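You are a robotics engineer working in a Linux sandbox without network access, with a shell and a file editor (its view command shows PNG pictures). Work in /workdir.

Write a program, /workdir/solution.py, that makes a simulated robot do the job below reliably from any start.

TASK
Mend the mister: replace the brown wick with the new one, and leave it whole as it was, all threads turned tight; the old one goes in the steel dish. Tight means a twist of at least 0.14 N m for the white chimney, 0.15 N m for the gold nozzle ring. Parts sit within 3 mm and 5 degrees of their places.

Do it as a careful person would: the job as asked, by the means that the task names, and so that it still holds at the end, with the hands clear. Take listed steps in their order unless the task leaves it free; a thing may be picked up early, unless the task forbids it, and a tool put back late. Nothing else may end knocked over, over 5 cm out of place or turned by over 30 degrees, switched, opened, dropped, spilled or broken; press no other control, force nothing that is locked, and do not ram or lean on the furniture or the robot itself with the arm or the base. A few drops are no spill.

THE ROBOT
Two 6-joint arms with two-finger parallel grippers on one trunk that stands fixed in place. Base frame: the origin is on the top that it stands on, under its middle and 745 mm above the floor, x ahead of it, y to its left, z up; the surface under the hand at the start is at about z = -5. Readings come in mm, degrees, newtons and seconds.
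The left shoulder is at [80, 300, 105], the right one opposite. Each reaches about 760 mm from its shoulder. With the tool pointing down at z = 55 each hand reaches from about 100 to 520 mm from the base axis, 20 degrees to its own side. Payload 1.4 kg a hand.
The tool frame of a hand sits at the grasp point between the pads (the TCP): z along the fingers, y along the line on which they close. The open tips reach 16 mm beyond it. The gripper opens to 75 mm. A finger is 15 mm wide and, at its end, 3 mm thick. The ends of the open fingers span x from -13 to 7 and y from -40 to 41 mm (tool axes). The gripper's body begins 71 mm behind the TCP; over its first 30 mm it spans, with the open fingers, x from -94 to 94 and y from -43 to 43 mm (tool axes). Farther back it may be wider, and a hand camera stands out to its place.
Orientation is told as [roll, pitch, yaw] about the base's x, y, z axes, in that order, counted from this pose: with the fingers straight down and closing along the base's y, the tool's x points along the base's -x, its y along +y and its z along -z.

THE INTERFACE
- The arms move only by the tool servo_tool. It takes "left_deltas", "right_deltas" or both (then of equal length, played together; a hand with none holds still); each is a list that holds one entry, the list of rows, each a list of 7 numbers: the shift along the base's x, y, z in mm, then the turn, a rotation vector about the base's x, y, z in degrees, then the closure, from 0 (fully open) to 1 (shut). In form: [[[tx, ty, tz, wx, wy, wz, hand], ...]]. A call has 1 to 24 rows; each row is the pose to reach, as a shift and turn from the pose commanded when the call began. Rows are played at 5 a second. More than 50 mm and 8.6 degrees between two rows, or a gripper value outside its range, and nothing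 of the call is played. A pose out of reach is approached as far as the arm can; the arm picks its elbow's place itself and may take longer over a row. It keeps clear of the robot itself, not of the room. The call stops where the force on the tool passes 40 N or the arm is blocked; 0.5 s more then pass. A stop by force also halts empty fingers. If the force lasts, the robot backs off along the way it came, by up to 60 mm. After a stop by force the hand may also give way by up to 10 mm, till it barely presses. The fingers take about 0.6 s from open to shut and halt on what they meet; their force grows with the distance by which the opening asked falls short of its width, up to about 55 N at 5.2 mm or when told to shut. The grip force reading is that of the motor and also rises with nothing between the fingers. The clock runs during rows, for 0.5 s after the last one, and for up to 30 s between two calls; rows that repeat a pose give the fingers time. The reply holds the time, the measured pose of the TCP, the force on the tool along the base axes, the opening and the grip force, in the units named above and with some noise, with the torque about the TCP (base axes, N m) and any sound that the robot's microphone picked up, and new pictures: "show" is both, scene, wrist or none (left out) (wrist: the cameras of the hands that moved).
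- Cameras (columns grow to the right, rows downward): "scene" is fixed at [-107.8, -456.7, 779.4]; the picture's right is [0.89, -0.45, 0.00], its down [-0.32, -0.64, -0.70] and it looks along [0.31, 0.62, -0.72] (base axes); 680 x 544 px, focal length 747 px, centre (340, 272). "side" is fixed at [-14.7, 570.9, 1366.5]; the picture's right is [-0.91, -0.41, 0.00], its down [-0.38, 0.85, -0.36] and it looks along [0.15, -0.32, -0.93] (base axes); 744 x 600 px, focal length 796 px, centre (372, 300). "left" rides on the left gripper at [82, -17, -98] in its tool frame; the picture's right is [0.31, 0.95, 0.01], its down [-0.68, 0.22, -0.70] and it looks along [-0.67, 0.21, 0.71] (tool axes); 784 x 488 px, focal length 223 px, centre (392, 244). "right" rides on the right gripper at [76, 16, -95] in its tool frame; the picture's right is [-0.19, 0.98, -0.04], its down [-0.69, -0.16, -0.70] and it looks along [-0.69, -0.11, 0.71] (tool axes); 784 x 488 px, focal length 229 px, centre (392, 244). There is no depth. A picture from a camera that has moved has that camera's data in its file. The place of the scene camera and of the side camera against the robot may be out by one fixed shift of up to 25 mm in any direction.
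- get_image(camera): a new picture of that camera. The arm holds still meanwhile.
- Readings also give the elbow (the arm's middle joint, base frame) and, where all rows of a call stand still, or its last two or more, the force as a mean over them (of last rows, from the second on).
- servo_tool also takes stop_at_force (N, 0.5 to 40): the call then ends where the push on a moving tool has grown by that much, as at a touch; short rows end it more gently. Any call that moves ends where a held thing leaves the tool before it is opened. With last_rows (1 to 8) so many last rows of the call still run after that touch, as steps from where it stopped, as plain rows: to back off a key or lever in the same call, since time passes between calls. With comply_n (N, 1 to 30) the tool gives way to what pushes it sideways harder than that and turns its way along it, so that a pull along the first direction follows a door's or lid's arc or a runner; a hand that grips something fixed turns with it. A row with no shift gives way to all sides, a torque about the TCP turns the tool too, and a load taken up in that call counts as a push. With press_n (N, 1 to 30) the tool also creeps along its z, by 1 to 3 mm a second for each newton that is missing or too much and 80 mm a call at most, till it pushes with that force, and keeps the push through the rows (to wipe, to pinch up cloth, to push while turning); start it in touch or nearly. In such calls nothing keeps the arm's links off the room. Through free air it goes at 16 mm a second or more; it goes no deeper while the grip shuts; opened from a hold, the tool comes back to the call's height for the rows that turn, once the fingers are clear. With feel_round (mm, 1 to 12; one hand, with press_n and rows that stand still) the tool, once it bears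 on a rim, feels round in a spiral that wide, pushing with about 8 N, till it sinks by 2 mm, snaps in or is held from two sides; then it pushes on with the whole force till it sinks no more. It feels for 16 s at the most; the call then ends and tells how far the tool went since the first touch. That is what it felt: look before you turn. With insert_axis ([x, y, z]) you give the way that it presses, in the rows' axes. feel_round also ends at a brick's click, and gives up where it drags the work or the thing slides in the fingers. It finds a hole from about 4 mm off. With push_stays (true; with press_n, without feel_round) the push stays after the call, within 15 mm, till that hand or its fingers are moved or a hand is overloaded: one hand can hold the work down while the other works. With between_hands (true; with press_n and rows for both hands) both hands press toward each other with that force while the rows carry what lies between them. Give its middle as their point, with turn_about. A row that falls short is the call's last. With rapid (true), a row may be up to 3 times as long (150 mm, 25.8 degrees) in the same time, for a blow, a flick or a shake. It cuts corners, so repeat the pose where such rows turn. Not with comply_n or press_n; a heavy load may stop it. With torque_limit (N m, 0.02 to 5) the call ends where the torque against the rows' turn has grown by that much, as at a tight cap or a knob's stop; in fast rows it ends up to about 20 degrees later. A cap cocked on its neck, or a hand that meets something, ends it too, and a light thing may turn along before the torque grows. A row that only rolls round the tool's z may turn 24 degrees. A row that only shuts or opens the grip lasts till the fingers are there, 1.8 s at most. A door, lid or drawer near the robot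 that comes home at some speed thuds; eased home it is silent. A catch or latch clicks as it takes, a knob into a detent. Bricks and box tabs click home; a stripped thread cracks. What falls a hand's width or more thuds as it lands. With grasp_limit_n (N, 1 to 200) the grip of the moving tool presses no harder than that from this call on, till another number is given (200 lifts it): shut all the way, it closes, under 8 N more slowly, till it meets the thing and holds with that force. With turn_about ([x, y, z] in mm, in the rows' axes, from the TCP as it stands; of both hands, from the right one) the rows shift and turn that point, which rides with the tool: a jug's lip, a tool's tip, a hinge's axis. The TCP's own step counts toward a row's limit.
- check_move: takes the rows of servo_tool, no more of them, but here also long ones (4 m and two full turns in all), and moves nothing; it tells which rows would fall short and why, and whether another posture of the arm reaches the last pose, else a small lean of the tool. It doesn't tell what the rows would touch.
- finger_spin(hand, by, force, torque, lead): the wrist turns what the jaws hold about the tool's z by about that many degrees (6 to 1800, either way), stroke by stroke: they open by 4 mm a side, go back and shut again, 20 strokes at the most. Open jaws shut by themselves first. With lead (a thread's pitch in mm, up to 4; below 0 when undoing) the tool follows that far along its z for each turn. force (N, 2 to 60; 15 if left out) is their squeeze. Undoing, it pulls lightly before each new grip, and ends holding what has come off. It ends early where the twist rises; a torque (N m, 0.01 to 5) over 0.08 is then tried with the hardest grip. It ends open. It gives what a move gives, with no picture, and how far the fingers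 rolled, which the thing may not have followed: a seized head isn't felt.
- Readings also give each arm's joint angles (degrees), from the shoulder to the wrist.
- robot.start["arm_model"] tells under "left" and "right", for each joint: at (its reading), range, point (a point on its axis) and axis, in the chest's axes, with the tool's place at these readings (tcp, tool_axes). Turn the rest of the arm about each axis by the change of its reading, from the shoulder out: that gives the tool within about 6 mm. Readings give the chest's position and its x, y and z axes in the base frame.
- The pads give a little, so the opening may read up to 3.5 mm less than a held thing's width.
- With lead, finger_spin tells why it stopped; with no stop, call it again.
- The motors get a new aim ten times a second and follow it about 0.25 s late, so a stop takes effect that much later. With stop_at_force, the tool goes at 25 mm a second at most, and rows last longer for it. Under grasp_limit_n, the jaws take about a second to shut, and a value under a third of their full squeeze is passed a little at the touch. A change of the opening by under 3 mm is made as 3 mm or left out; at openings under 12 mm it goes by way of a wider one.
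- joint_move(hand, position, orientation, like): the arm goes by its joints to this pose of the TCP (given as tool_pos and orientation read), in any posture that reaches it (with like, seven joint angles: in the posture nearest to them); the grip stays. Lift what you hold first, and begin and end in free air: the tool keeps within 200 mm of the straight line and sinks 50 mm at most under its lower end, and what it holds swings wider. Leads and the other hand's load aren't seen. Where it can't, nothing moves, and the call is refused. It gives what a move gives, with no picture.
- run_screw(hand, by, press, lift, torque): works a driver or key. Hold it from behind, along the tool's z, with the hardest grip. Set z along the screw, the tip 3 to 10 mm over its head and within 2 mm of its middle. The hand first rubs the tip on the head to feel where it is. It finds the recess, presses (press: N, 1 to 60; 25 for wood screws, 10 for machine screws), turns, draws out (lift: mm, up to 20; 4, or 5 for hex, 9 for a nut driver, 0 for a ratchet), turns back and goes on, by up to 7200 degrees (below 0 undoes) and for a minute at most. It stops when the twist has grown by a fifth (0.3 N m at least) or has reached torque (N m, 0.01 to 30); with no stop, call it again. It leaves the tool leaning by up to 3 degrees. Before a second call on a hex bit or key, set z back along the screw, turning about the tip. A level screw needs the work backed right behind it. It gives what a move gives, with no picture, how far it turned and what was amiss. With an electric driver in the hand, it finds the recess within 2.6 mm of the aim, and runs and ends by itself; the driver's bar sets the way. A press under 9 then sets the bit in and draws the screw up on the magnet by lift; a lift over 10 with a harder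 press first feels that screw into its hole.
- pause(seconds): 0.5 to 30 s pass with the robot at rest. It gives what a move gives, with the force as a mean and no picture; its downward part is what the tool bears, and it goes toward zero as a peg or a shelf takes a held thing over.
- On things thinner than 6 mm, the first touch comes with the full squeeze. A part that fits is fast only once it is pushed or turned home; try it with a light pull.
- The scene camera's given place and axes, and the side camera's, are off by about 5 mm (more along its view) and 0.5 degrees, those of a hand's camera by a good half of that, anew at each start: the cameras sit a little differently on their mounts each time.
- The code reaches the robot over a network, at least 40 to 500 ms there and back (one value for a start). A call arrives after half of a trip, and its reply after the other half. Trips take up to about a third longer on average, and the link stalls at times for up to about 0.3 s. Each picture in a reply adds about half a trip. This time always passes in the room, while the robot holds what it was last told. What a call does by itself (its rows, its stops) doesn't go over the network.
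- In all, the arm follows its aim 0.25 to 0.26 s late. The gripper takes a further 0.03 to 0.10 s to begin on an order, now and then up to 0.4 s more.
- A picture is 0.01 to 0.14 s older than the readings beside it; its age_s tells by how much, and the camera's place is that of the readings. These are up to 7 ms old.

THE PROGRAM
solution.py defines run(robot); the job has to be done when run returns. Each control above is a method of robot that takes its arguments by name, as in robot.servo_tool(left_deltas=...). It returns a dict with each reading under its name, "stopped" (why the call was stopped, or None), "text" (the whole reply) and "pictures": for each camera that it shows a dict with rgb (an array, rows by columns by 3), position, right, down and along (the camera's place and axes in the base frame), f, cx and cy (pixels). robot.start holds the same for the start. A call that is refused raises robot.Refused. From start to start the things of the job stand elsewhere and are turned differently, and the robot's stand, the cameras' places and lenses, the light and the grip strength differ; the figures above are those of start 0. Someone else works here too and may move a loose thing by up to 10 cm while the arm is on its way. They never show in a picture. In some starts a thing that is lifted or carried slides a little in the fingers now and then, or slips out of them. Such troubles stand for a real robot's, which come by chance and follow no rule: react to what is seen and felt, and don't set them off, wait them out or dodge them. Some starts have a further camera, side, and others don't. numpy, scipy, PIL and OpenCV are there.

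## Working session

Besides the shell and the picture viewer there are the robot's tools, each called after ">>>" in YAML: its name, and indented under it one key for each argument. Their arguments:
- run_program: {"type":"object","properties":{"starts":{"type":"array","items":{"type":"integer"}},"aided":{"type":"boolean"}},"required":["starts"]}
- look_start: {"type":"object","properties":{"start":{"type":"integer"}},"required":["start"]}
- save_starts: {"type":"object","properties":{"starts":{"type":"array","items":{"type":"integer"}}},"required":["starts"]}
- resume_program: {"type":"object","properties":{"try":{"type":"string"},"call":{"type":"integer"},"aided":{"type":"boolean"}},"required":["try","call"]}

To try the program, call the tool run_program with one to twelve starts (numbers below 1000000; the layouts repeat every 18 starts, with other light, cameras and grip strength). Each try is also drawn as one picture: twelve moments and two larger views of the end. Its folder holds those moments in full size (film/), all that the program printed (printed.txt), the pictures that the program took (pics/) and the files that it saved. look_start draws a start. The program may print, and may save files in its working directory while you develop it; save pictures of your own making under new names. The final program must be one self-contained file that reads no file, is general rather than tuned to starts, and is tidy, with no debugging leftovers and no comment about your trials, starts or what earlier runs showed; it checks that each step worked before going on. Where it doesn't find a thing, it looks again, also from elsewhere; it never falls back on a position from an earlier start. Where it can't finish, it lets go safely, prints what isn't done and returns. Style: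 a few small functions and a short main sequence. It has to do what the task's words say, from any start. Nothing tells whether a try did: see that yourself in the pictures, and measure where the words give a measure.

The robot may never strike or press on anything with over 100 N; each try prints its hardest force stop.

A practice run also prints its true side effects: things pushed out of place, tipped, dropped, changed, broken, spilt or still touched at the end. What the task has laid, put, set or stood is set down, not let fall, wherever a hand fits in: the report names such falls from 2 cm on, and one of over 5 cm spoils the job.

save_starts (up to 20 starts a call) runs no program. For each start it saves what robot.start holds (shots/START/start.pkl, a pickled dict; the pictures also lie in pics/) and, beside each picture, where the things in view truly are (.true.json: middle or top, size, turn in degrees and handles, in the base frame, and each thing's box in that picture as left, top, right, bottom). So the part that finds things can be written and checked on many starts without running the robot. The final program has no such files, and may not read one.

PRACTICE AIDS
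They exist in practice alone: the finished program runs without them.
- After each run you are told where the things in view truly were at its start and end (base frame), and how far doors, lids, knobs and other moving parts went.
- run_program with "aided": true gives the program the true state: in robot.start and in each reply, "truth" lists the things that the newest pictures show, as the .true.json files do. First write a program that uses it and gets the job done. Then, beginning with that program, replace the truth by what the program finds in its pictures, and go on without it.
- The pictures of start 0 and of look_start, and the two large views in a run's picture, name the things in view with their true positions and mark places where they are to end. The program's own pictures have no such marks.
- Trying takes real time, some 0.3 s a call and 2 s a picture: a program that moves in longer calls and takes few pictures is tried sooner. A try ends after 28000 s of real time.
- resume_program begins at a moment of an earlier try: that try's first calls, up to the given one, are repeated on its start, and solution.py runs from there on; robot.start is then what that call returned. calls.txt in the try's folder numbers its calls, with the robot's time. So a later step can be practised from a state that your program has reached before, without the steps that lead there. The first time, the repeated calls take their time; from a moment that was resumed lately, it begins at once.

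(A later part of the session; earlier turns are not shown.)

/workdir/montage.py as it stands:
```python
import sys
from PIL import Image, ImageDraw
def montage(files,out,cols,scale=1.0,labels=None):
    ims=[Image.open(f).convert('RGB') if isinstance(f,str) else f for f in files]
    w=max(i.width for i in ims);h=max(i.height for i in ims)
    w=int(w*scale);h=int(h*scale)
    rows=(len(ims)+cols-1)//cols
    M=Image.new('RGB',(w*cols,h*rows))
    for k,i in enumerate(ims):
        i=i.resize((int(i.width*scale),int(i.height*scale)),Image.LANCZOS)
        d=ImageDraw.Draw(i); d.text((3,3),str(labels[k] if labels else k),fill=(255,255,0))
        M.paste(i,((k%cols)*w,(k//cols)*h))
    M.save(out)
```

View /workdir/m3.png

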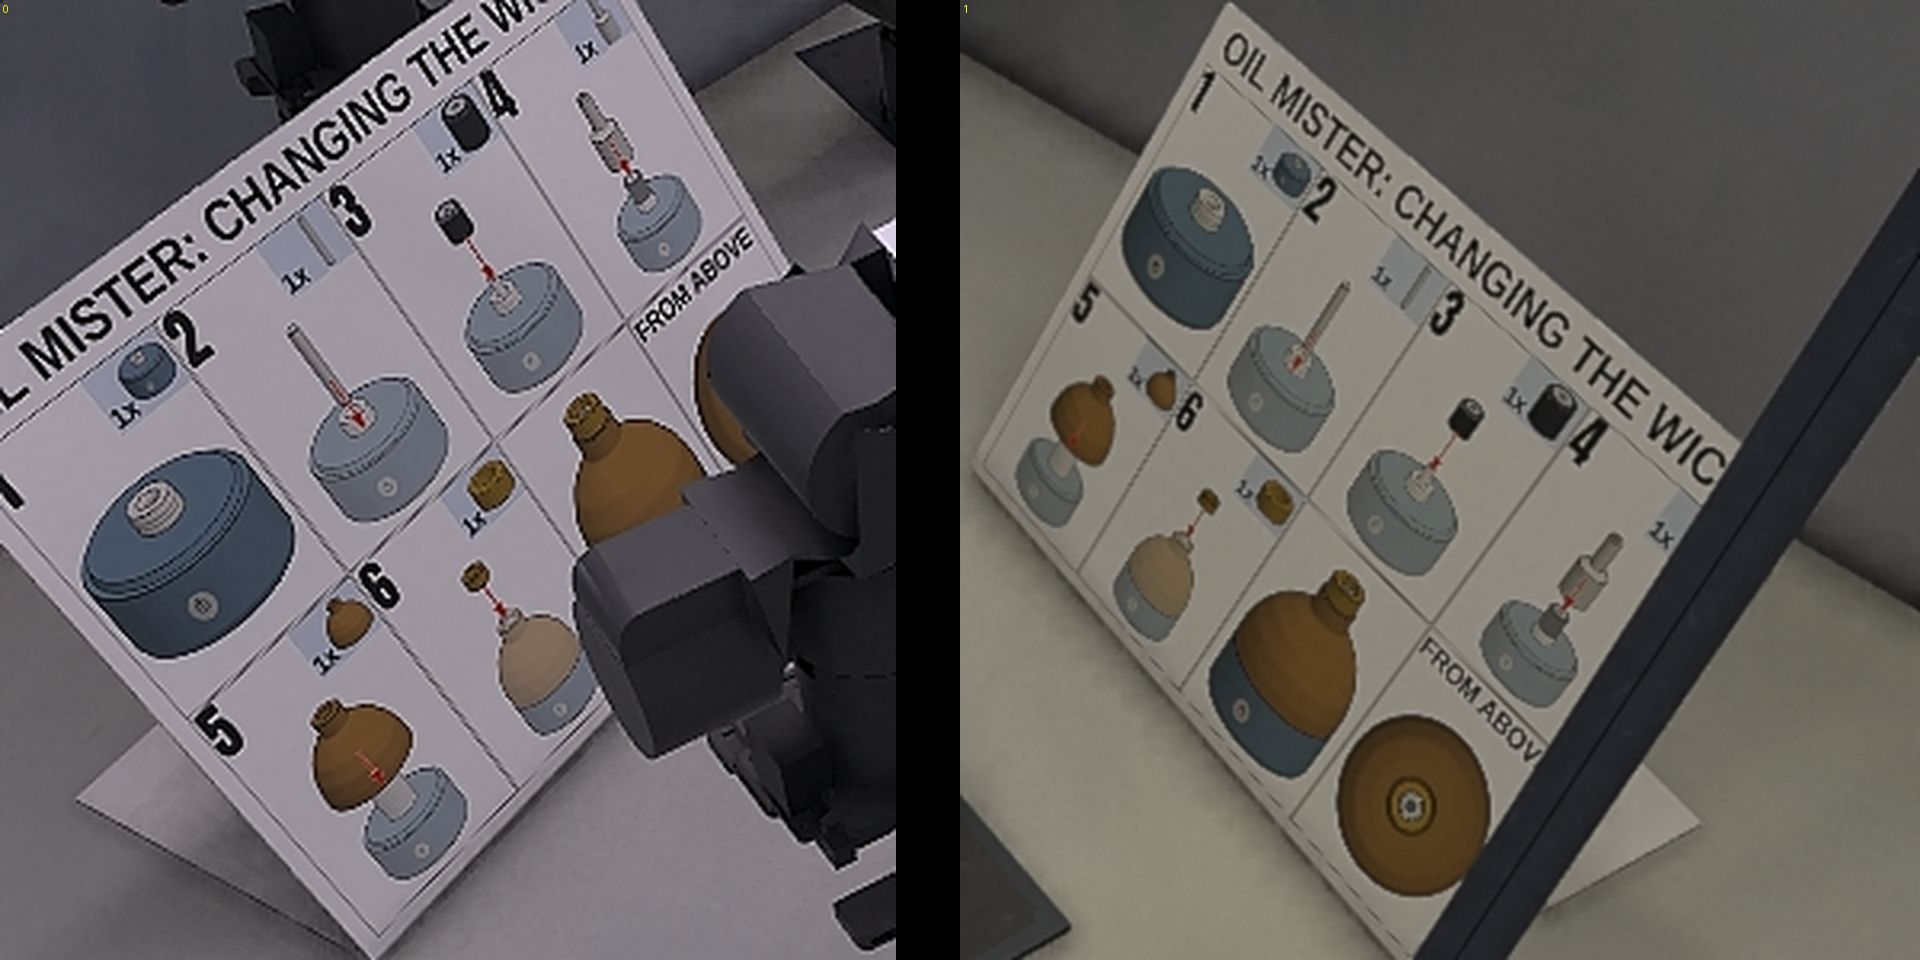

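View /workdir/m2.png

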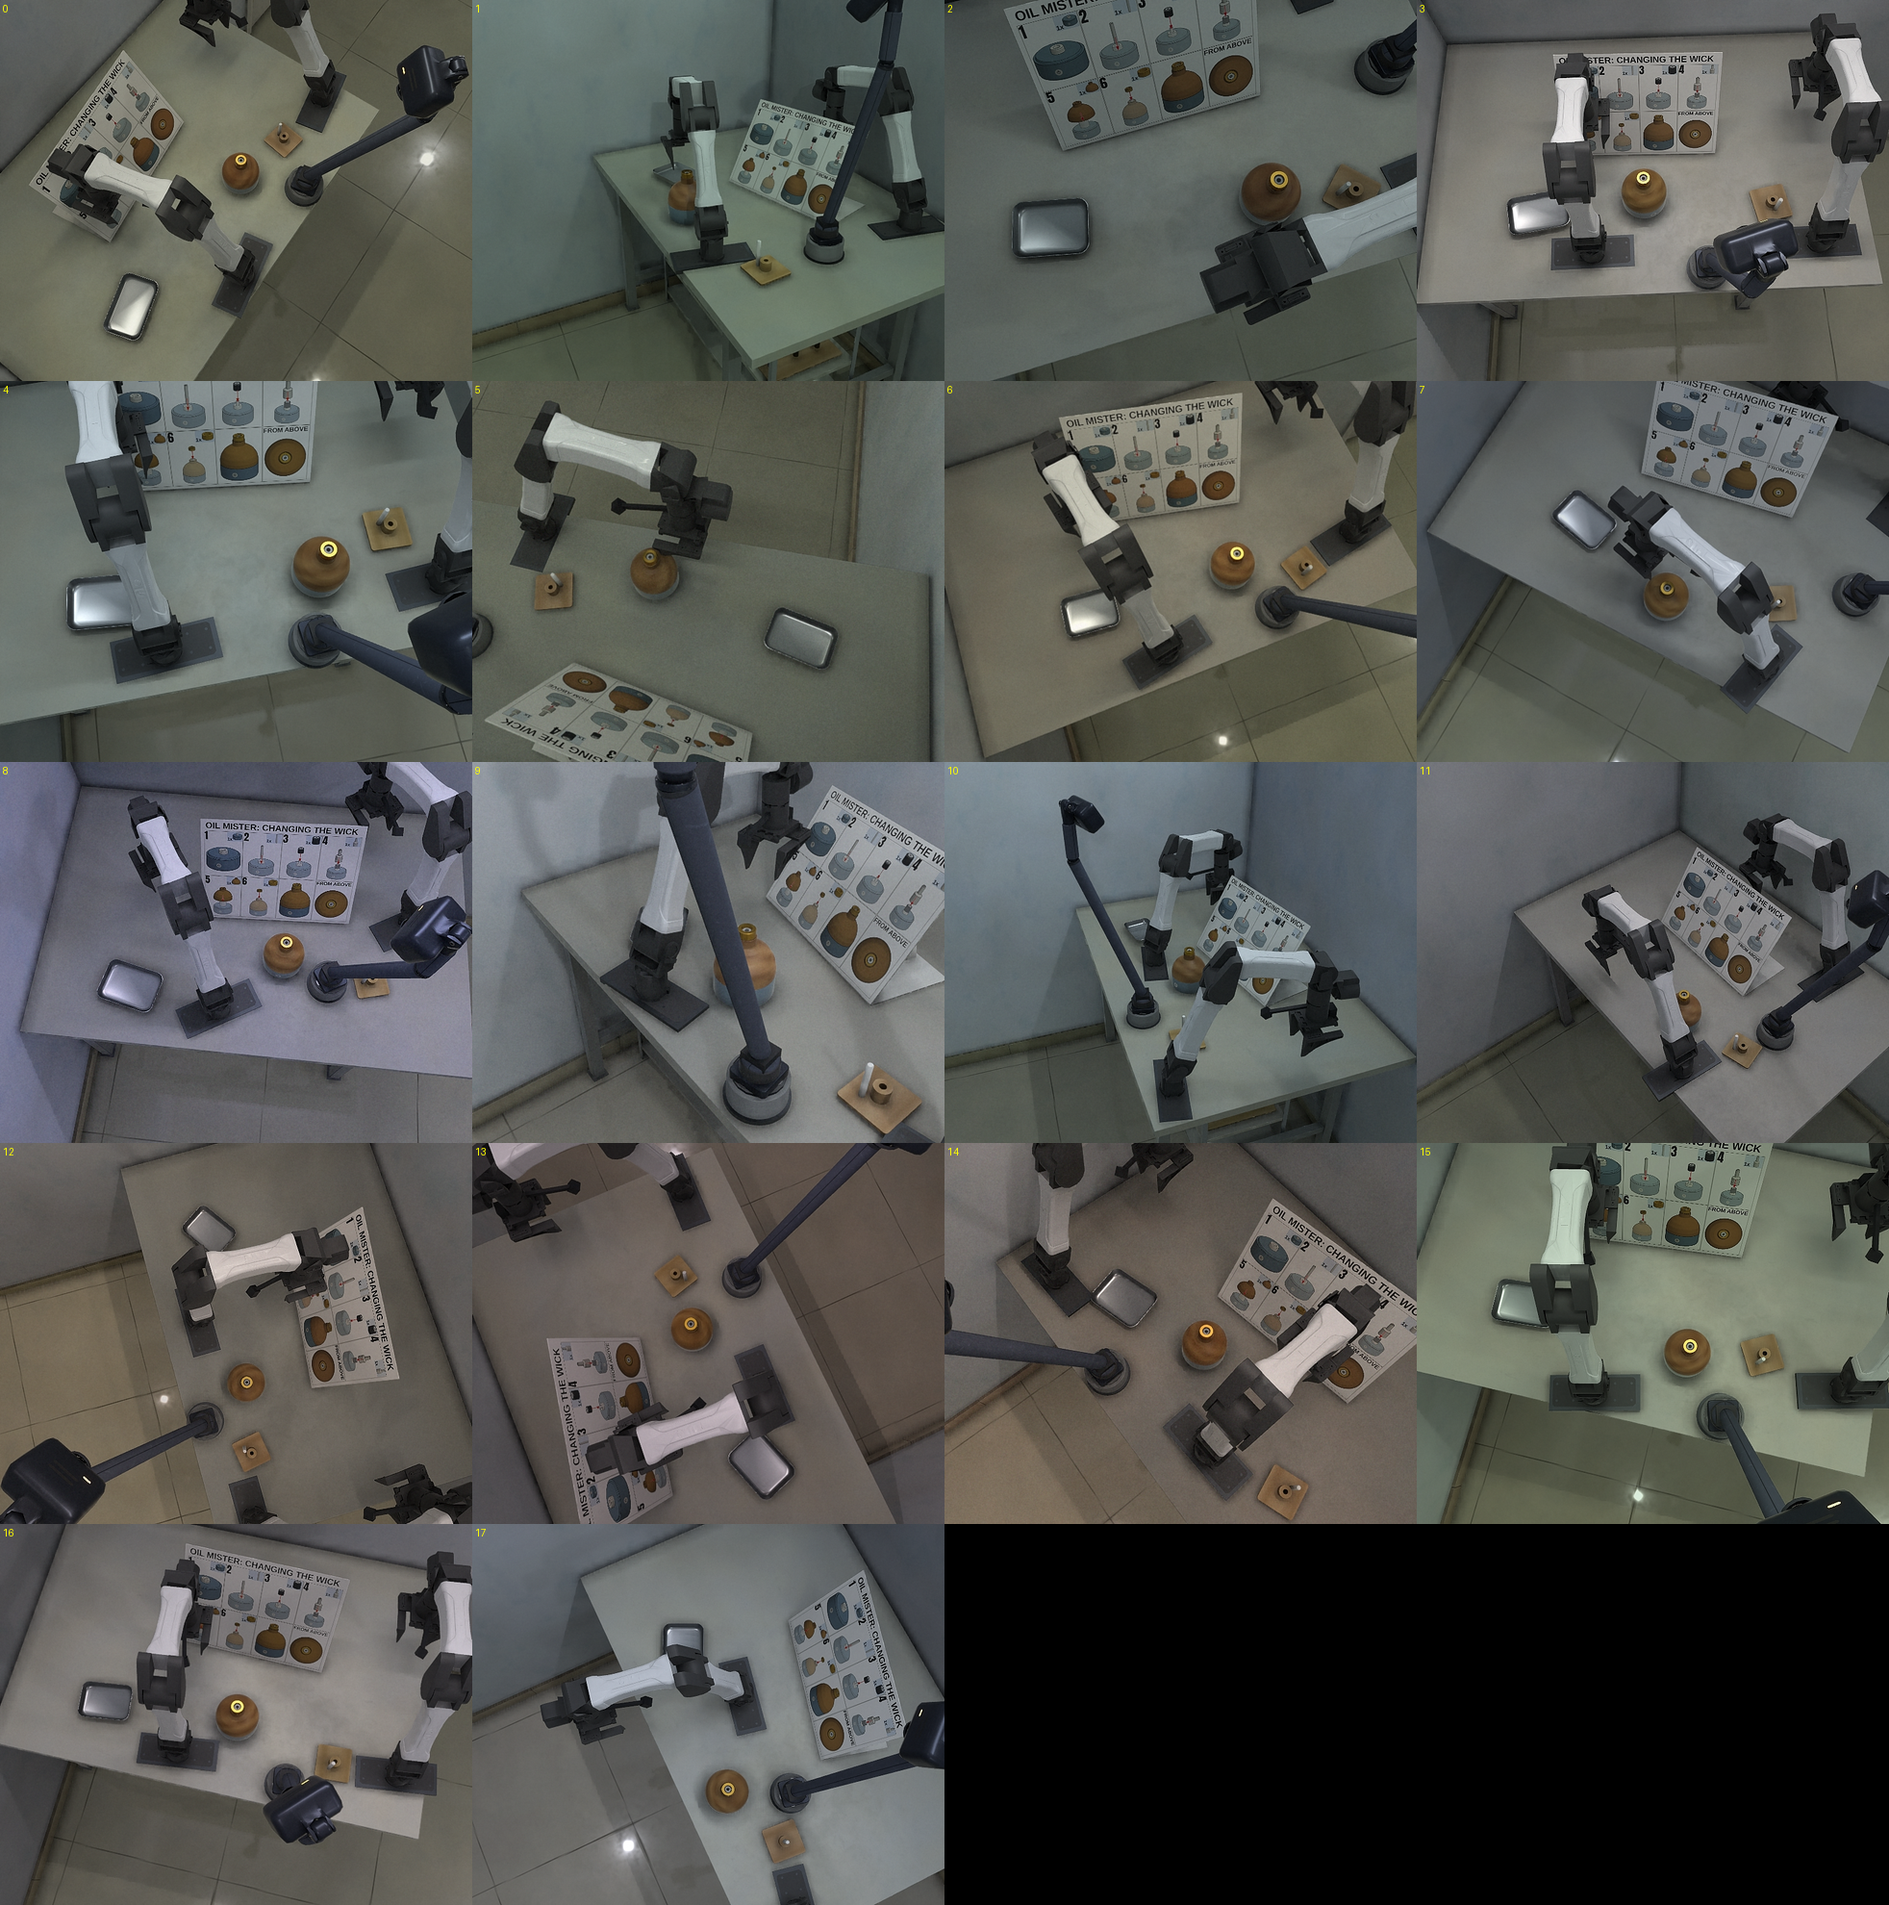

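View /workdir/m1.png

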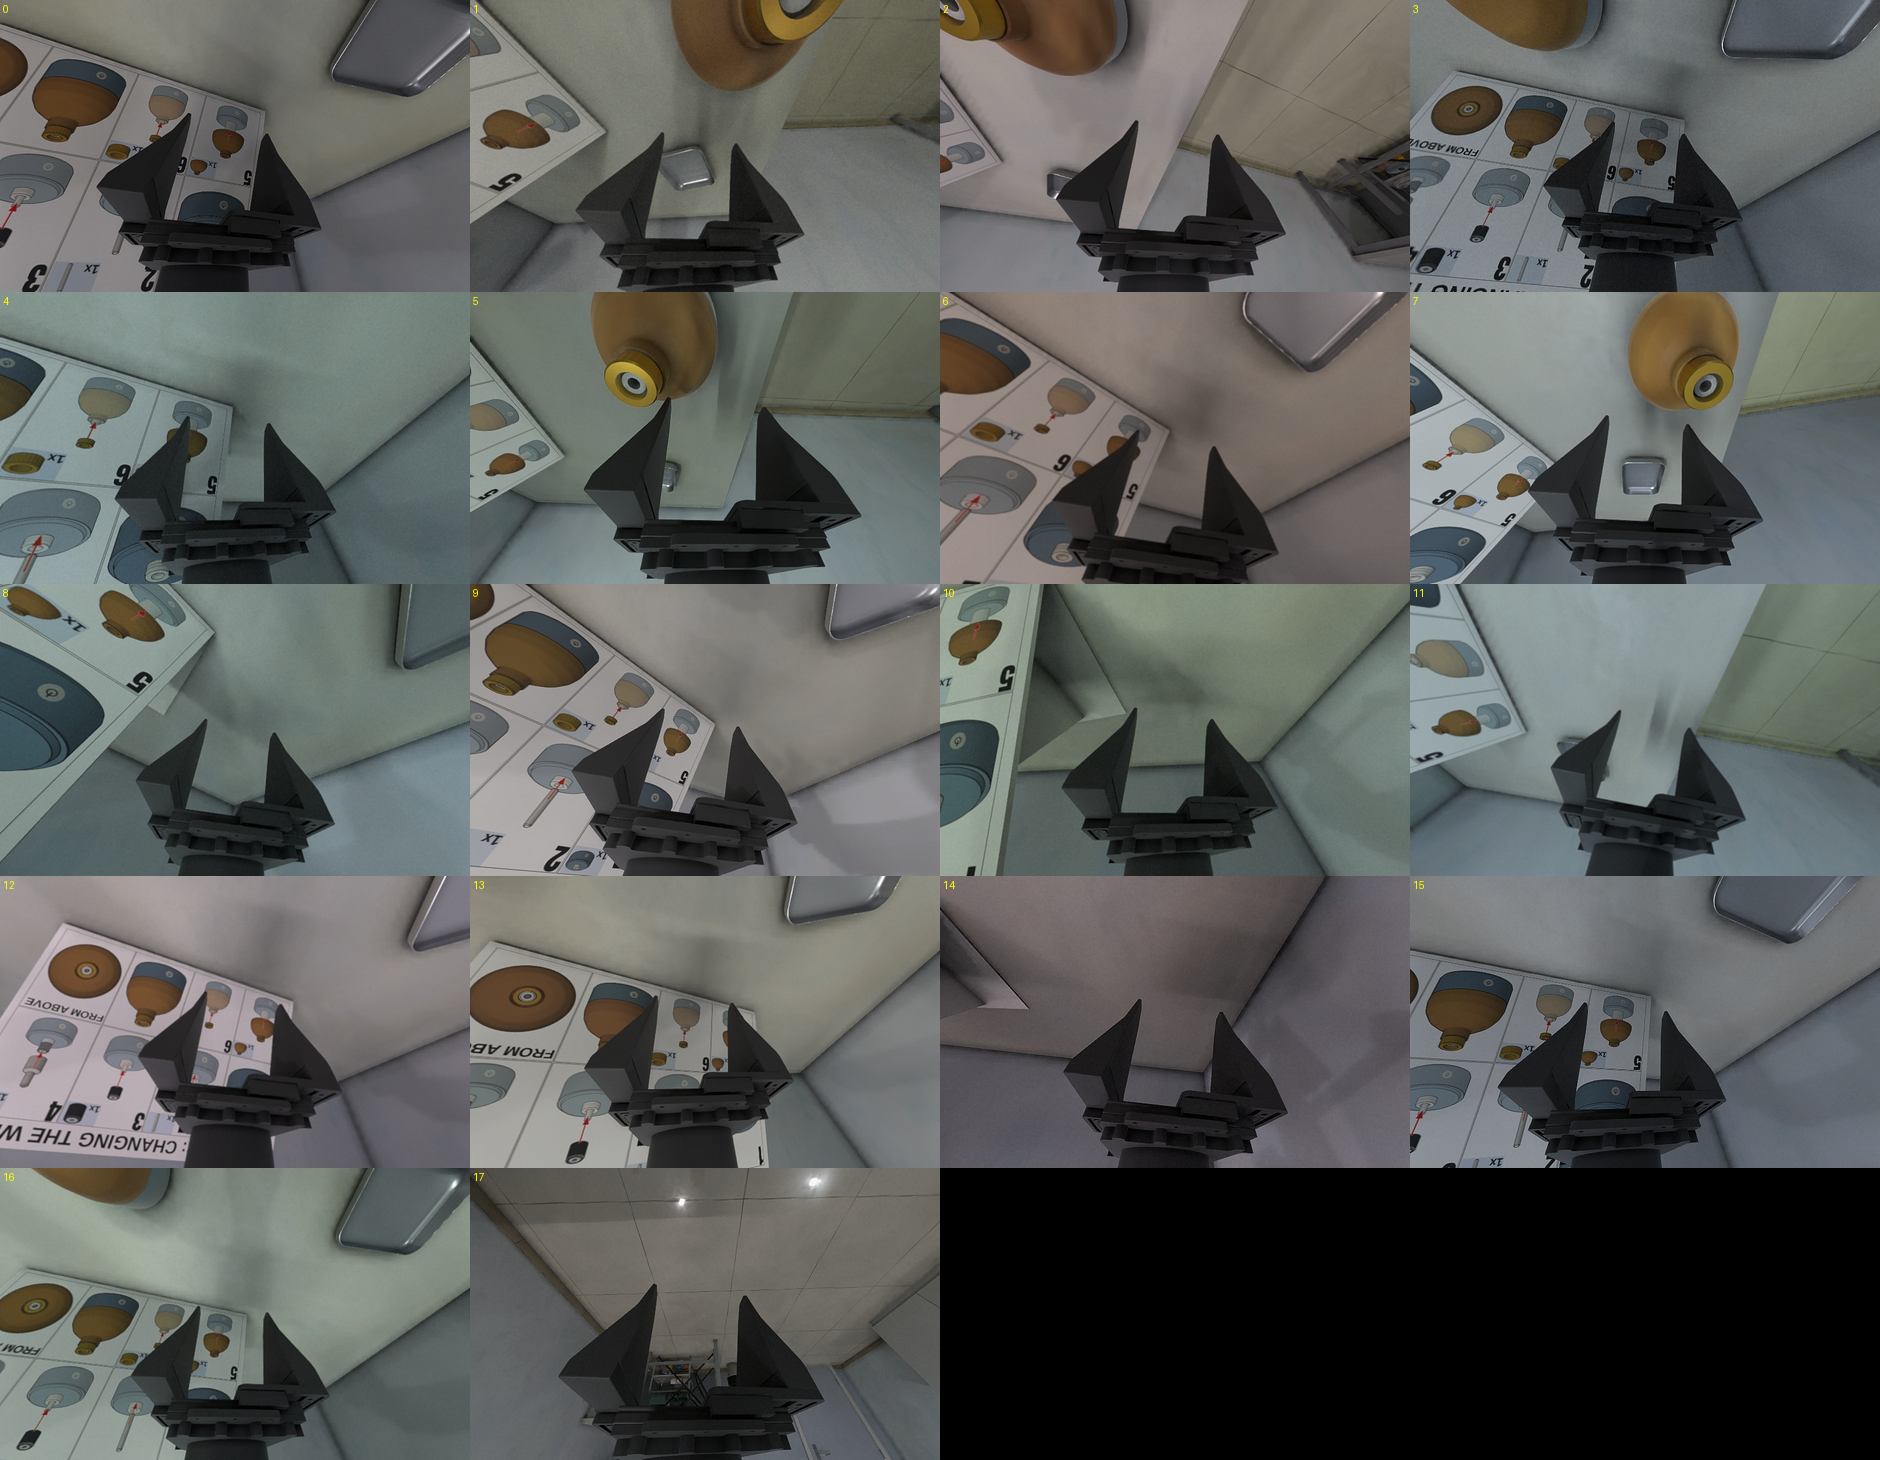

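```bash
cd /workdir
cat > kin.py <<'E'
import numpy as np, pickle
from scipy.spatial.transform import Rotation as Rot
class Arm:
    def __init__(s,start,side):
        m=start['arm_model'][side]; k=[0,1,3,4,5,6]
        s.at=np.array(m['at'])[k]; s.rng=np.array(m['range'])[k]
        s.pt=np.array(m['point'])[k]+start['chest position']; s.ax=np.array(m['axis'])[k]
        s.ax/=np.linalg.norm(s.ax,axis=1)[:,None]
        s.tcp=np.array(m['tcp'])+start['chest position']; s.R=Rot.from_matrix(np.array(m['tool_axes']).T).as_matrix()
    def fk(s,q,full=False):
        R=np.eye(3);t=np.zeros(3);P=[];A=[]
        for p,a,d in zip(s.pt,s.ax,np.radians(np.asarray(q)-s.at)):
            P.append(R@p+t);A.append(R@a)
            r=Rot.from_rotvec(a*d).as_matrix()
            t=t+R@(p-r@p);R=R@r
        if full: return R@s.tcp+t,R@s.R,np.array(P),np.array(A)
        return R@s.tcp+t,R@s.R
    def ik(s,p,R,q=None):
        q=np.array(s.at if q is None else q,float)
        for i in range(60):
            pp,RR,P,A=s.fk(q,True)
            e=np.r_[p-pp,200*Rot.from_matrix(R@RR.T).as_rotvec()]
            if np.abs(e).max()<0.05: break
            J=np.vstack([np.cross(A,pp-P).T,200*A.T])
            d=np.linalg.solve(J.T@J+100*np.eye(6),J.T@e)
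            d*=min(1,0.3/np.abs(d).max())
            q=np.clip(q+np.degrees(d),s.rng[:,0],s.rng[:,1])
        return q,np.linalg.norm(e)
DOWN=np.diag([-1.,1,-1])
E
python3 -c "
from kin import *
np.set_printoptions(precision=1,suppress=True,linewidth=200)
st=pickle.load(open('shots/0/start.pkl','rb'))
a=Arm(st,'left')
print(a.fk(a.at))
for tilt in (0,5,10,20,30,45,60,90):
  print('tilt',tilt)
  for r in range(80,760,40):
    R=Rot.from_euler('y',-tilt,degrees=True).as_matrix()@DOWN
    zs=[];q=None
    for z in range(0,400,10):
        q,e=a.ik(np.array([60+r,300,z]),R,q)
        if e<1: zs.append(z)
    if zs: print(' ',r,(zs[0],zs[-1]),end='')
  print()
for i in range(18):
    st=pickle.load(open(f'shots/{i}/start.pkl','rb'))
    print(i,st['left_tool_pos'],st['right_tool_pos'],st['left_orientation'],st['right_orientation'],[(k,v['rgb'].shape[:2],v['f']) for k,v in st['pictures'].items()])
"

```

```text
(array([399.6, 296.5, 129.9]), array([[-1., -0.,  0.],
       [-0.,  1., -0.],
       [-0., -0., -1.]]))
tilt 0
  80 (0, 130)  120 (0, 150)  160 (0, 170)  200 (0, 170)  240 (0, 180)  280 (0, 170)  320 (0, 160)  360 (0, 140)  400 (0, 110)  440 (0, 60)
tilt 5
  80 (0, 140)  120 (0, 170)  160 (0, 180)  200 (0, 190)  240 (0, 190)  280 (0, 190)  320 (0, 180)  360 (0, 160)  400 (0, 140)  440 (0, 100)  480 (0, 40)
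tilt 10
  80 (0, 150)  120 (0, 180)  160 (0, 200)  200 (0, 210)  240 (0, 210)  280 (0, 210)  320 (0, 210)  360 (0, 190)  400 (0, 170)  440 (0, 140)  480 (0, 80)
tilt 20
  80 (0, 170)  120 (0, 210)  160 (0, 230)  200 (0, 250)  240 (0, 250)  280 (0, 260)  320 (0, 250)  360 (0, 240)  400 (0, 230)  440 (0, 200)  480 (0, 160)  520 (0, 100)  560 (0, 0)
tilt 30
  80 (0, 200)  120 (0, 240)  160 (0, 270)  200 (0, 290)  240 (0, 300)  280 (0, 300)  320 (0, 300)  360 (0, 290)  400 (0, 280)  440 (0, 260)  480 (0, 220)  520 (0, 180)  560 (0, 110)  600 (0, 10)
tilt 45
  80 (220, 260)  120 (30, 310)  160 (0, 340)  200 (0, 360)  240 (0, 370)  280 (0, 370)  320 (0, 370)  360 (0, 370)  400 (0, 350)  440 (0, 330)  480 (0, 310)  520 (0, 270)  560 (0, 230)  600 (0, 170)  640 (0, 90)
tilt 60
  80 (170, 350)  120 (240, 390)  160 (90, 390)  200 (40, 390)  240 (30, 390)  280 (0, 390)  320 (0, 390)  360 (0, 390)  400 (0, 390)  440 (0, 390)  480 (0, 380)  520 (0, 350)  560 (0, 320)  600 (0, 280)  640 (0, 220)  680 (0, 150)  720 (0, 0)
tilt 90
  80 (310, 390)  120 (290, 390)  160 (340, 390)  200 (220, 390)  240 (150, 390)  280 (150, 390)  320 (130, 390)  360 (90, 390)  400 (80, 390)  440 (60, 390)  480 (40, 390)  520 (0, 390)  560 (0, 390)  600 (0, 390)  640 (0, 390)  680 (0, 360)  720 (0, 290)
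0 [399.5, 296.4, 130.1] [399.4, -297.6, 130.8] [-0.5, -0.5, 0.5] [0.4, -0.5, 0.6] [('scene', (544, 680), 747.3), ('right', (488, 784), 229.1), ('left', (488, 784), 222.9), ('side', (600, 744), 796.1)]
1 [399.9, 296.2, 123.0] [389.6, -218.8, 123.1] [-0.5, -0.4, 0.5] [0.6, -0.4, 0.6] [('scene', (544, 680), 710.6), ('right', (488, 784), 208.4), ('left', (488, 784), 205.7), ('side', (600, 744), 824.2)]
2 [399.1, 296.3, 130.2] [398.9, -296.8, 130.8] [-0.5, -0.4, 0.5] [0.4, -0.4, -0.4] [('scene', (544, 680), 747.3), ('right', (488, 784), 248.1), ('left', (488, 784), 237.1), ('side', (600, 744), 795.1)]
3 [308.4, 296.4, 129.6] [399.4, -296.1, 130.4] [-0.6, -0.4, 0.5] [0.5, -0.4, -0.5] [('scene', (544, 680), 564.0), ('right', (488, 784), 235.7), ('left', (488, 784), 204.7), ('side', (600, 744), 824.2)]
4 [399.6, 296.5, 115.2] [399.1, -296.4, 130.9] [-0.6, -0.6, 0.4] [0.5, -0.3, -0.5] [('scene', (544, 680), 747.3), ('right', (488, 784), 247.1), ('left', (488, 784), 241.8), ('side', (600, 744), 782.2)]
5 [399.0, 297.9, 130.2] [399.1, -296.5, 130.6] [-0.5, -0.3, 0.7] [0.5, -0.4, -0.5] [('scene', (544, 680), 298.1), ('right', (488, 784), 224.2), ('left', (488, 784), 256.1), ('side', (600, 744), 709.4)]
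6 [399.3, 296.8, 130.4] [399.6, -296.6, 130.7] [-0.4, -0.4, 0.4] [0.4, -0.4, -0.4] [('scene', (544, 680), 747.3), ('right', (488, 784), 248.0), ('left', (488, 784), 231.3), ('side', (600, 744), 623.7)]
7 [399.1, 296.8, 126.1] [387.4, -219.6, 132.4] [-0.6, -0.4, 0.7] [0.4, 0.1, 0.5] [('scene', (544, 680), 659.6), ('right', (488, 784), 225.6), ('left', (488, 784), 230.4), ('side', (600, 744), 824.2)]
8 [399.5, 295.5, 128.4] [308.6, -296.5, 130.2] [-0.7, -0.5, 0.3] [0.5, -0.4, -0.4] [('scene', (544, 680), 737.7), ('right', (488, 784), 223.3), ('left', (488, 784), 210.7), ('side', (600, 744), 824.2)]
9 [398.9, 296.3, 131.9] [398.7, -296.9, 130.8] [-0.5, -0.3, 0.4] [0.4, -0.3, -0.5] [('scene', (544, 680), 659.4), ('right', (488, 784), 211.1), ('left', (488, 784), 223.1), ('side', (600, 744), 824.2)]
10 [303.3, 526.4, 132.6] [397.8, -296.2, 132.1] [-0.1, -0.6, 0.5] [0.5, -0.1, -0.3] [('scene', (544, 680), 725.4), ('right', (488, 784), 233.4), ('left', (488, 784), 221.4), ('side', (600, 744), 824.2)]
11 [399.5, 296.0, 114.4] [399.2, -296.7, 130.5] [-0.7, -0.4, 0.5] [0.4, -0.4, -0.5] [('scene', (544, 680), 747.3), ('right', (488, 784), 252.3), ('left', (488, 784), 217.6), ('side', (600, 744), 824.2)]
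12 [308.6, 296.7, 144.3] [399.3, -297.0, 130.7] [-0.5, -0.4, 0.4] [0.4, -0.5, -0.6] [('scene', (544, 680), 747.3), ('right', (488, 784), 205.7), ('left', (488, 784), 223.3), ('side', (600, 744), 596.8)]
13 [308.6, 296.1, 129.8] [399.3, -296.0, 130.5] [-0.6, -0.5, 0.5] [0.6, -0.3, -0.5] [('scene', (544, 680), 563.5), ('right', (488, 784), 251.7), ('left', (488, 784), 227.3), ('side', (600, 744), 639.7)]
14 [399.0, 296.5, 129.3] [308.6, -296.7, 130.3] [-0.5, -0.4, 0.6] [0.4, -0.4, -0.5] [('scene', (544, 680), 747.3), ('right', (488, 784), 203.4), ('left', (488, 784), 248.1), ('side', (600, 744), 665.7)]
15 [399.1, 296.1, 130.2] [399.7, -296.9, 130.9] [-0.6, -0.3, 0.5] [0.4, -0.5, -0.4] [('scene', (544, 680), 747.3), ('right', (488, 784), 245.3), ('left', (488, 784), 235.0), ('side', (600, 744), 692.5)]
16 [308.3, 296.2, 129.7] [399.1, -296.2, 130.7] [-0.6, -0.4, 0.3] [0.6, -0.4, -0.6] [('scene', (544, 680), 747.3), ('right', (488, 784), 238.3), ('left', (488, 784), 203.7), ('side', (600, 744), 824.2)]
17 [399.4, 296.3, 130.0] [398.9, -297.5, 130.8] [-0.5, -0.4, 0.4] [0.4, -0.3, -0.4] [('scene', (544, 680), 747.3), ('right', (488, 784), 247.3), ('left', (488, 784), 247.1), ('side', (600, 744), 824.2)]
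```

```bash
cd /workdir; mkdir -p exp; cat > exp/base.py <<'E'
import numpy as np, pickle, os, time
from scipy.spatial.transform import Rotation as Rot
np.set_printoptions(precision=2,suppress=True,linewidth=200)
DOWN=np.diag([-1.,1,-1])
def rotm(v): return Rot.from_rotvec(np.radians(v)).as_matrix()
def rotv(R): return np.degrees(Rot.from_matrix(R).as_rotvec())
def ori(yaw,tilt=0,spin=0): return rotm([0,0,yaw])@rotm([0,-tilt,0])@rotm([0,0,spin])@DOWN
LOG=[]
class Hand:
    def __init__(s,robot,side):
        s.r=robot;s.side=side;s.last=robot.start;s.grip=0.0
        s.base=np.array([60,300 if side=='left' else -300,0.])
    def __getitem__(s,k): return np.array(s.last[s.side+'_'+k])
    @property
    def p(s): return s['tool_pos']
    @property
    def R(s): return Rot.from_euler('xyz',s['orientation'],degrees=True).as_matrix()@DOWN
    def az(s,p): return np.degrees(np.arctan2(p[1]-s.base[1],p[0]-s.base[0]))
    def call(s,name,**k):
        r=getattr(s.r,name)(**k)
        if s.side+'_tool_pos' in r: s.last=r
        LOG.append((name,k,r))
        return r
    def rep(s,tag=''):
        print(tag,'t',s.last['clock'],'p',s.p,'o',s['orientation'],'F',s['ft_force'],'T',s['ft_torque'],'w',s['width'],s['finger_force'],s.last['stopped'])
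    def rows(s,rows,**k):
        return s.call('servo_tool',**{s.side+'_deltas':[[list(map(float,r)) for r in rows]]},**k)
    def rel(s,d,w=(0,0,0),step=25,astep=6,hold=0,**k):
        d=np.array(d,float);w=np.array(w,float)
        n=int(max(1,np.ceil(np.linalg.norm(d)/step),np.ceil(np.linalg.norm(w)/astep)))
        while n>24-hold:
            s.rows([[*(d*i/n),*(w*i/n),s.grip] for i in range(1,21)],**k)
            d=d*(n-20)/n;w=w*(n-20)/n;n-=20
        return s.rows([[*(d*i/n),*(w*i/n),s.grip] for i in list(range(1,n+1))+[n]*hold],**k)
    def to(s,p,R=None,**k):
        return s.rel(np.array(p)-s.p,(0,0,0) if R is None else rotv(R@s.R.T),**k)
    def arc(s,p,R,step=30):
        p0,R0=s.p,s.R
        a0,a1=s.az(p0),s.az(p)
        r0,r1=np.hypot(*(p0-s.base)[:2]),np.hypot(*(np.array(p)-s.base)[:2])
        L0=rotm([0,0,-a0])@R0;L1=rotm([0,0,-a1])@R;w=rotv(L1@L0.T)
        n=int(max(1,np.ceil((abs(a1-a0)+np.linalg.norm(w))/7),np.ceil((np.linalg.norm([r1-r0,p[2]-p0[2]])+np.radians(abs(a1-a0))*max(r0,r1))/step)))
        P=[(s.base+rotm([0,0,a0+(a1-a0)*u])@[r0+(r1-r0)*u,0,p0[2]+(p[2]-p0[2])*u],rotm([0,0,a0+(a1-a0)*u])@rotm(w*u)@L0) for u in np.arange(1,n+1)/n]
        for i in range(0,n,24):
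            r=s.rows([[*(q-p0),*rotv(Q@R0.T),s.grip] for q,Q in P[i:i+24]])
            p0,R0=P[min(i+23,n-1)]
        return r
    def setgrip(s,g,**k):
        s.grip=g
        return s.rows([[0,0,0,0,0,0,g]],**k)
    def pic(s,cam=None):
        return s.call('get_image',camera=cam or s.side)
def truth(r): return {t['name']:t for t in r.get('truth',[])}
def run(robot):
    LOG.append(('start',{},robot.start))
    try: main(robot)
    finally: pickle.dump(LOG,open('log.pkl','wb'))
E
cat > exp/e1.py <<'E'
def main(robot):
    print(os.getcwd(), [a for a in dir(robot) if not a.startswith('_')])
    T=truth(robot.start); print(robot.start['truth'])
    c=np.array(T['gold nozzle ring']['centre']); top=T['gold nozzle ring']['foot_top_z'][1]
    h=Hand(robot,'left'); h.rep()
    r=h.arc([320,300,200],ori(0,20)); print(r['text']); h.rep()
    a=h.az(c)
    h.arc([c[0],c[1],230],ori(a,20)); h.rep(); r=h.pic(); print(r.keys(), r['text'], r.get('truth'))
    h.to([c[0],c[1],top+45],ori(a,0)); h.rep(); h.pic()
    for i in range(3):
        h.to([c[0],c[1],top+25],ori(a,0)); h.rep()
    h.pic(); h.pic('scene'); h.pic('side')
    for sp in (45,90,0,-45,-90,0):
        h.to([c[0],c[1],top+25],ori(a,0,sp)); h.rep(sp);h.pic()
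    for g in (0.3,0.6,0.8,1.0,0):
        h.setgrip(g);h.rep(g);h.pic()
    for ax in range(3):
        for d in [2]*5+[-2]*5:
            v=np.zeros(3);v[ax]=d; h.rel(v);h.rep(v)
E
cat exp/base.py exp/e1.py > solution.py
```

```text
(no output)
```

>>> run_program:
  starts: [0]
  aided: true

```text
start 0: the program ran to its end; ended at 75 s after 63 calls; force stops 0; side effects: none; picture: runs/002_start0/film.png
truly, at the start (base frame, mm): mister tank middle [179.0, 45.0, 25.0], turned -55.0 degrees; new wick middle [131.0, -126.0, 36.0], turned 101.0 degrees; wooden cover middle [179.0, 45.0, 76.0], turned -55.0 degrees; white chimney middle [179.0, 45.0, 83.0], turned -55.0 degrees; gold nozzle ring middle [179.0, 45.0, 119.0], turned -55.0 degrees; mist dish top [289.0, 498.0, -1.0], turned -84.0 degrees; mister leaflet middle [515.0, 155.0, 128.0], turned -93.0 degrees; steel dish middle [289.0, 498.0, 6.0], turned -84.0 degrees; wick stand middle [112.0, -118.0, 11.0], turned -109.0 degrees
truly, at the end (base frame, mm): mister tank middle [179.0, 45.0, 25.0], turned -55.0 degrees; new wick middle [131.0, -126.0, 36.0], turned 101.0 degrees; wooden cover middle [179.0, 45.0, 76.0], turned -55.0 degrees; white chimney middle [179.0, 45.0, 83.0], turned -55.0 degrees; gold nozzle ring middle [179.0, 45.0, 119.0], turned -55.0 degrees; mist dish top [289.0, 498.0, -1.0], turned -84.0 degrees; wick stand middle [112.0, -118.0, 11.0], turned -109.0 degrees; mister leaflet middle [515.0, 155.0, 128.0], turned -93.0 degrees
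0.6  42.2 150.8] o [  0.4   0.1 -67. ] F [ 1.9 -2.1  1.3] T [-0.01 -0.02 -0.02] w 74.9 0.1 None
[0. 2. 0.] t 54.4 p [180.5  44.2 151.2] o [  0.4   0.1 -66.9] F [ 1.  -2.7  1. ] T [-0.04  0.02 -0.02] w 74.9 0.2 None
[0. 2. 0.] t 55.4 p [180.   44.5 151.3] o [  0.4   0.2 -66.9] F [ 0.  -2.1  1.1] T [ 0.01 -0.03  0.01] w 74.9 0.1 None
[0. 2. 0.] t 56.4 p [179.9  47.5 151.5] o [  0.4   0.2 -66.7] F [ 1.  -2.6  0.9] T [-0.01  0.01  0.01] w 74.9 0.0 None
[0. 2. 0.] t 57.5 p [178.9  50.1 151.1] o [  0.4   0.4 -66.7] F [ 1.3 -2.8  0.9] T [0.   0.01 0.  ] w 74.9 0.1 None
[0. 2. 0.] t 58.6 p [178.4  52.6 150.9] o [  0.4   0.6 -66.6] F [ 1.3 -2.6  1.7] T [ 0.01  0.02 -0.05] w 74.9 0.1 None
[ 0. -2.  0.] t 59.6 p [178.9  51.8 151.3] o [  0.4   0.4 -66.6] F [-0.4  1.1 -1.7] T [ 0.   -0.02  0.01] w 74.9 0.0 None
[ 0. -2.  0.] t 60.7 p [179.8  48.9 151.8] o [  0.4   0.2 -66.7] F [-0.9  2.5 -0.7] T [-0.01  0.    0.01] w 74.9 0.0 None
[ 0. -2.  0.] t 61.8 p [179.8  46.6 151.9] o [  0.4   0.1 -66.8] F [-0.4  3.3 -1.7] T [-0.01 -0.03 -0.05] w 74.9 0.1 None
[ 0. -2.  0.] t 62.8 p [180.5  44.4 152. ] o [  0.4   0.  -66.9] F [-0.4  1.9 -0.8] T [-0.03  0.01 -0.03] w 74.9 0.1 None
[ 0. -2.  0.] t 63.9 p [179.9  42.9 151.3] o [  0.4   0.1 -67. ] F [ 0.2  3.1 -0.2] T [-0.03 -0.03 -0.03] w 74.9 0.1 None
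[0. 0. 2.] t 65.0 p [179.9  42.2 152.6] o [  0.4  -0.1 -67. ] F [-0.7  1.1 -0.4] T [ 0.    0.01 -0.05] w 74.9 0.1 None
[0. 0. 2.] t 66.1 p [180.2  41.5 154.9] o [  0.4  -0.3 -67. ] F [-1.   2.2 -1.7] T [-0.02 -0.03 -0.01] w 74.9 0.1 None
[0. 0. 2.] t 67.2 p [180.3  42.1 157. ] o [  0.4  -0.2 -67. ] F [-0.6  3.1 -2.1] T [ 0.01 -0.02 -0.03] w 74.9 0.0 None
[0. 0. 2.] t 68.2 p [180.6  42.8 158.8] o [  0.4  -0.2 -66.9] F [-0.4  1.3 -1.8] T [-0.04 -0.02 -0.03] w 74.9 0.1 None
[0. 0. 2.] t 69.3 p [180.5  42.4 160.7] o [  0.4  -0.3 -67. ] F [-0.8  3.  -2.3] T [ 0.   -0.01 -0.03] w 74.9 0.0 None
[ 0.  0. -2.] t 70.4 p [180.9  42.4 160.3] o [  0.4  -0.1 -66.9] F [1.1 0.7 0.6] T [ 0.01  0.04 -0.01] w 74.9 0.1 None
[ 0.  0. -2.] t 71.5 p [179.5  44.3 158.1] o [  0.4   0.4 -67. ] F [-0.1 -0.7  1.5] T [ 0.06  0.02 -0.03] w 74.9 0.0 None
[ 0.  0. -2.] t 72.6 p [179.3  43.9 156.9] o [  0.4   0.4 -67. ] F [ 1.5 -1.1  0.7] T [ 0.04  0.01 -0.03] w 74.9 0.0 None
[ 0.  0. -2.] t 73.6 p [179.3  44.3 154.3] o [  0.4   0.5 -67. ] F [ 1.6 -1.3  0.8] T [-0.02  0.02 -0.03] w 74.9 0.0 None
[ 0.  0. -2.] t 74.7 p [179.3  43.5 152.5] o [  0.4   0.5 -67. ] F [ 0.4 -1.5  0.9] T [-0.01  0.03 -0.04] w 74.9 0.1 None
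```

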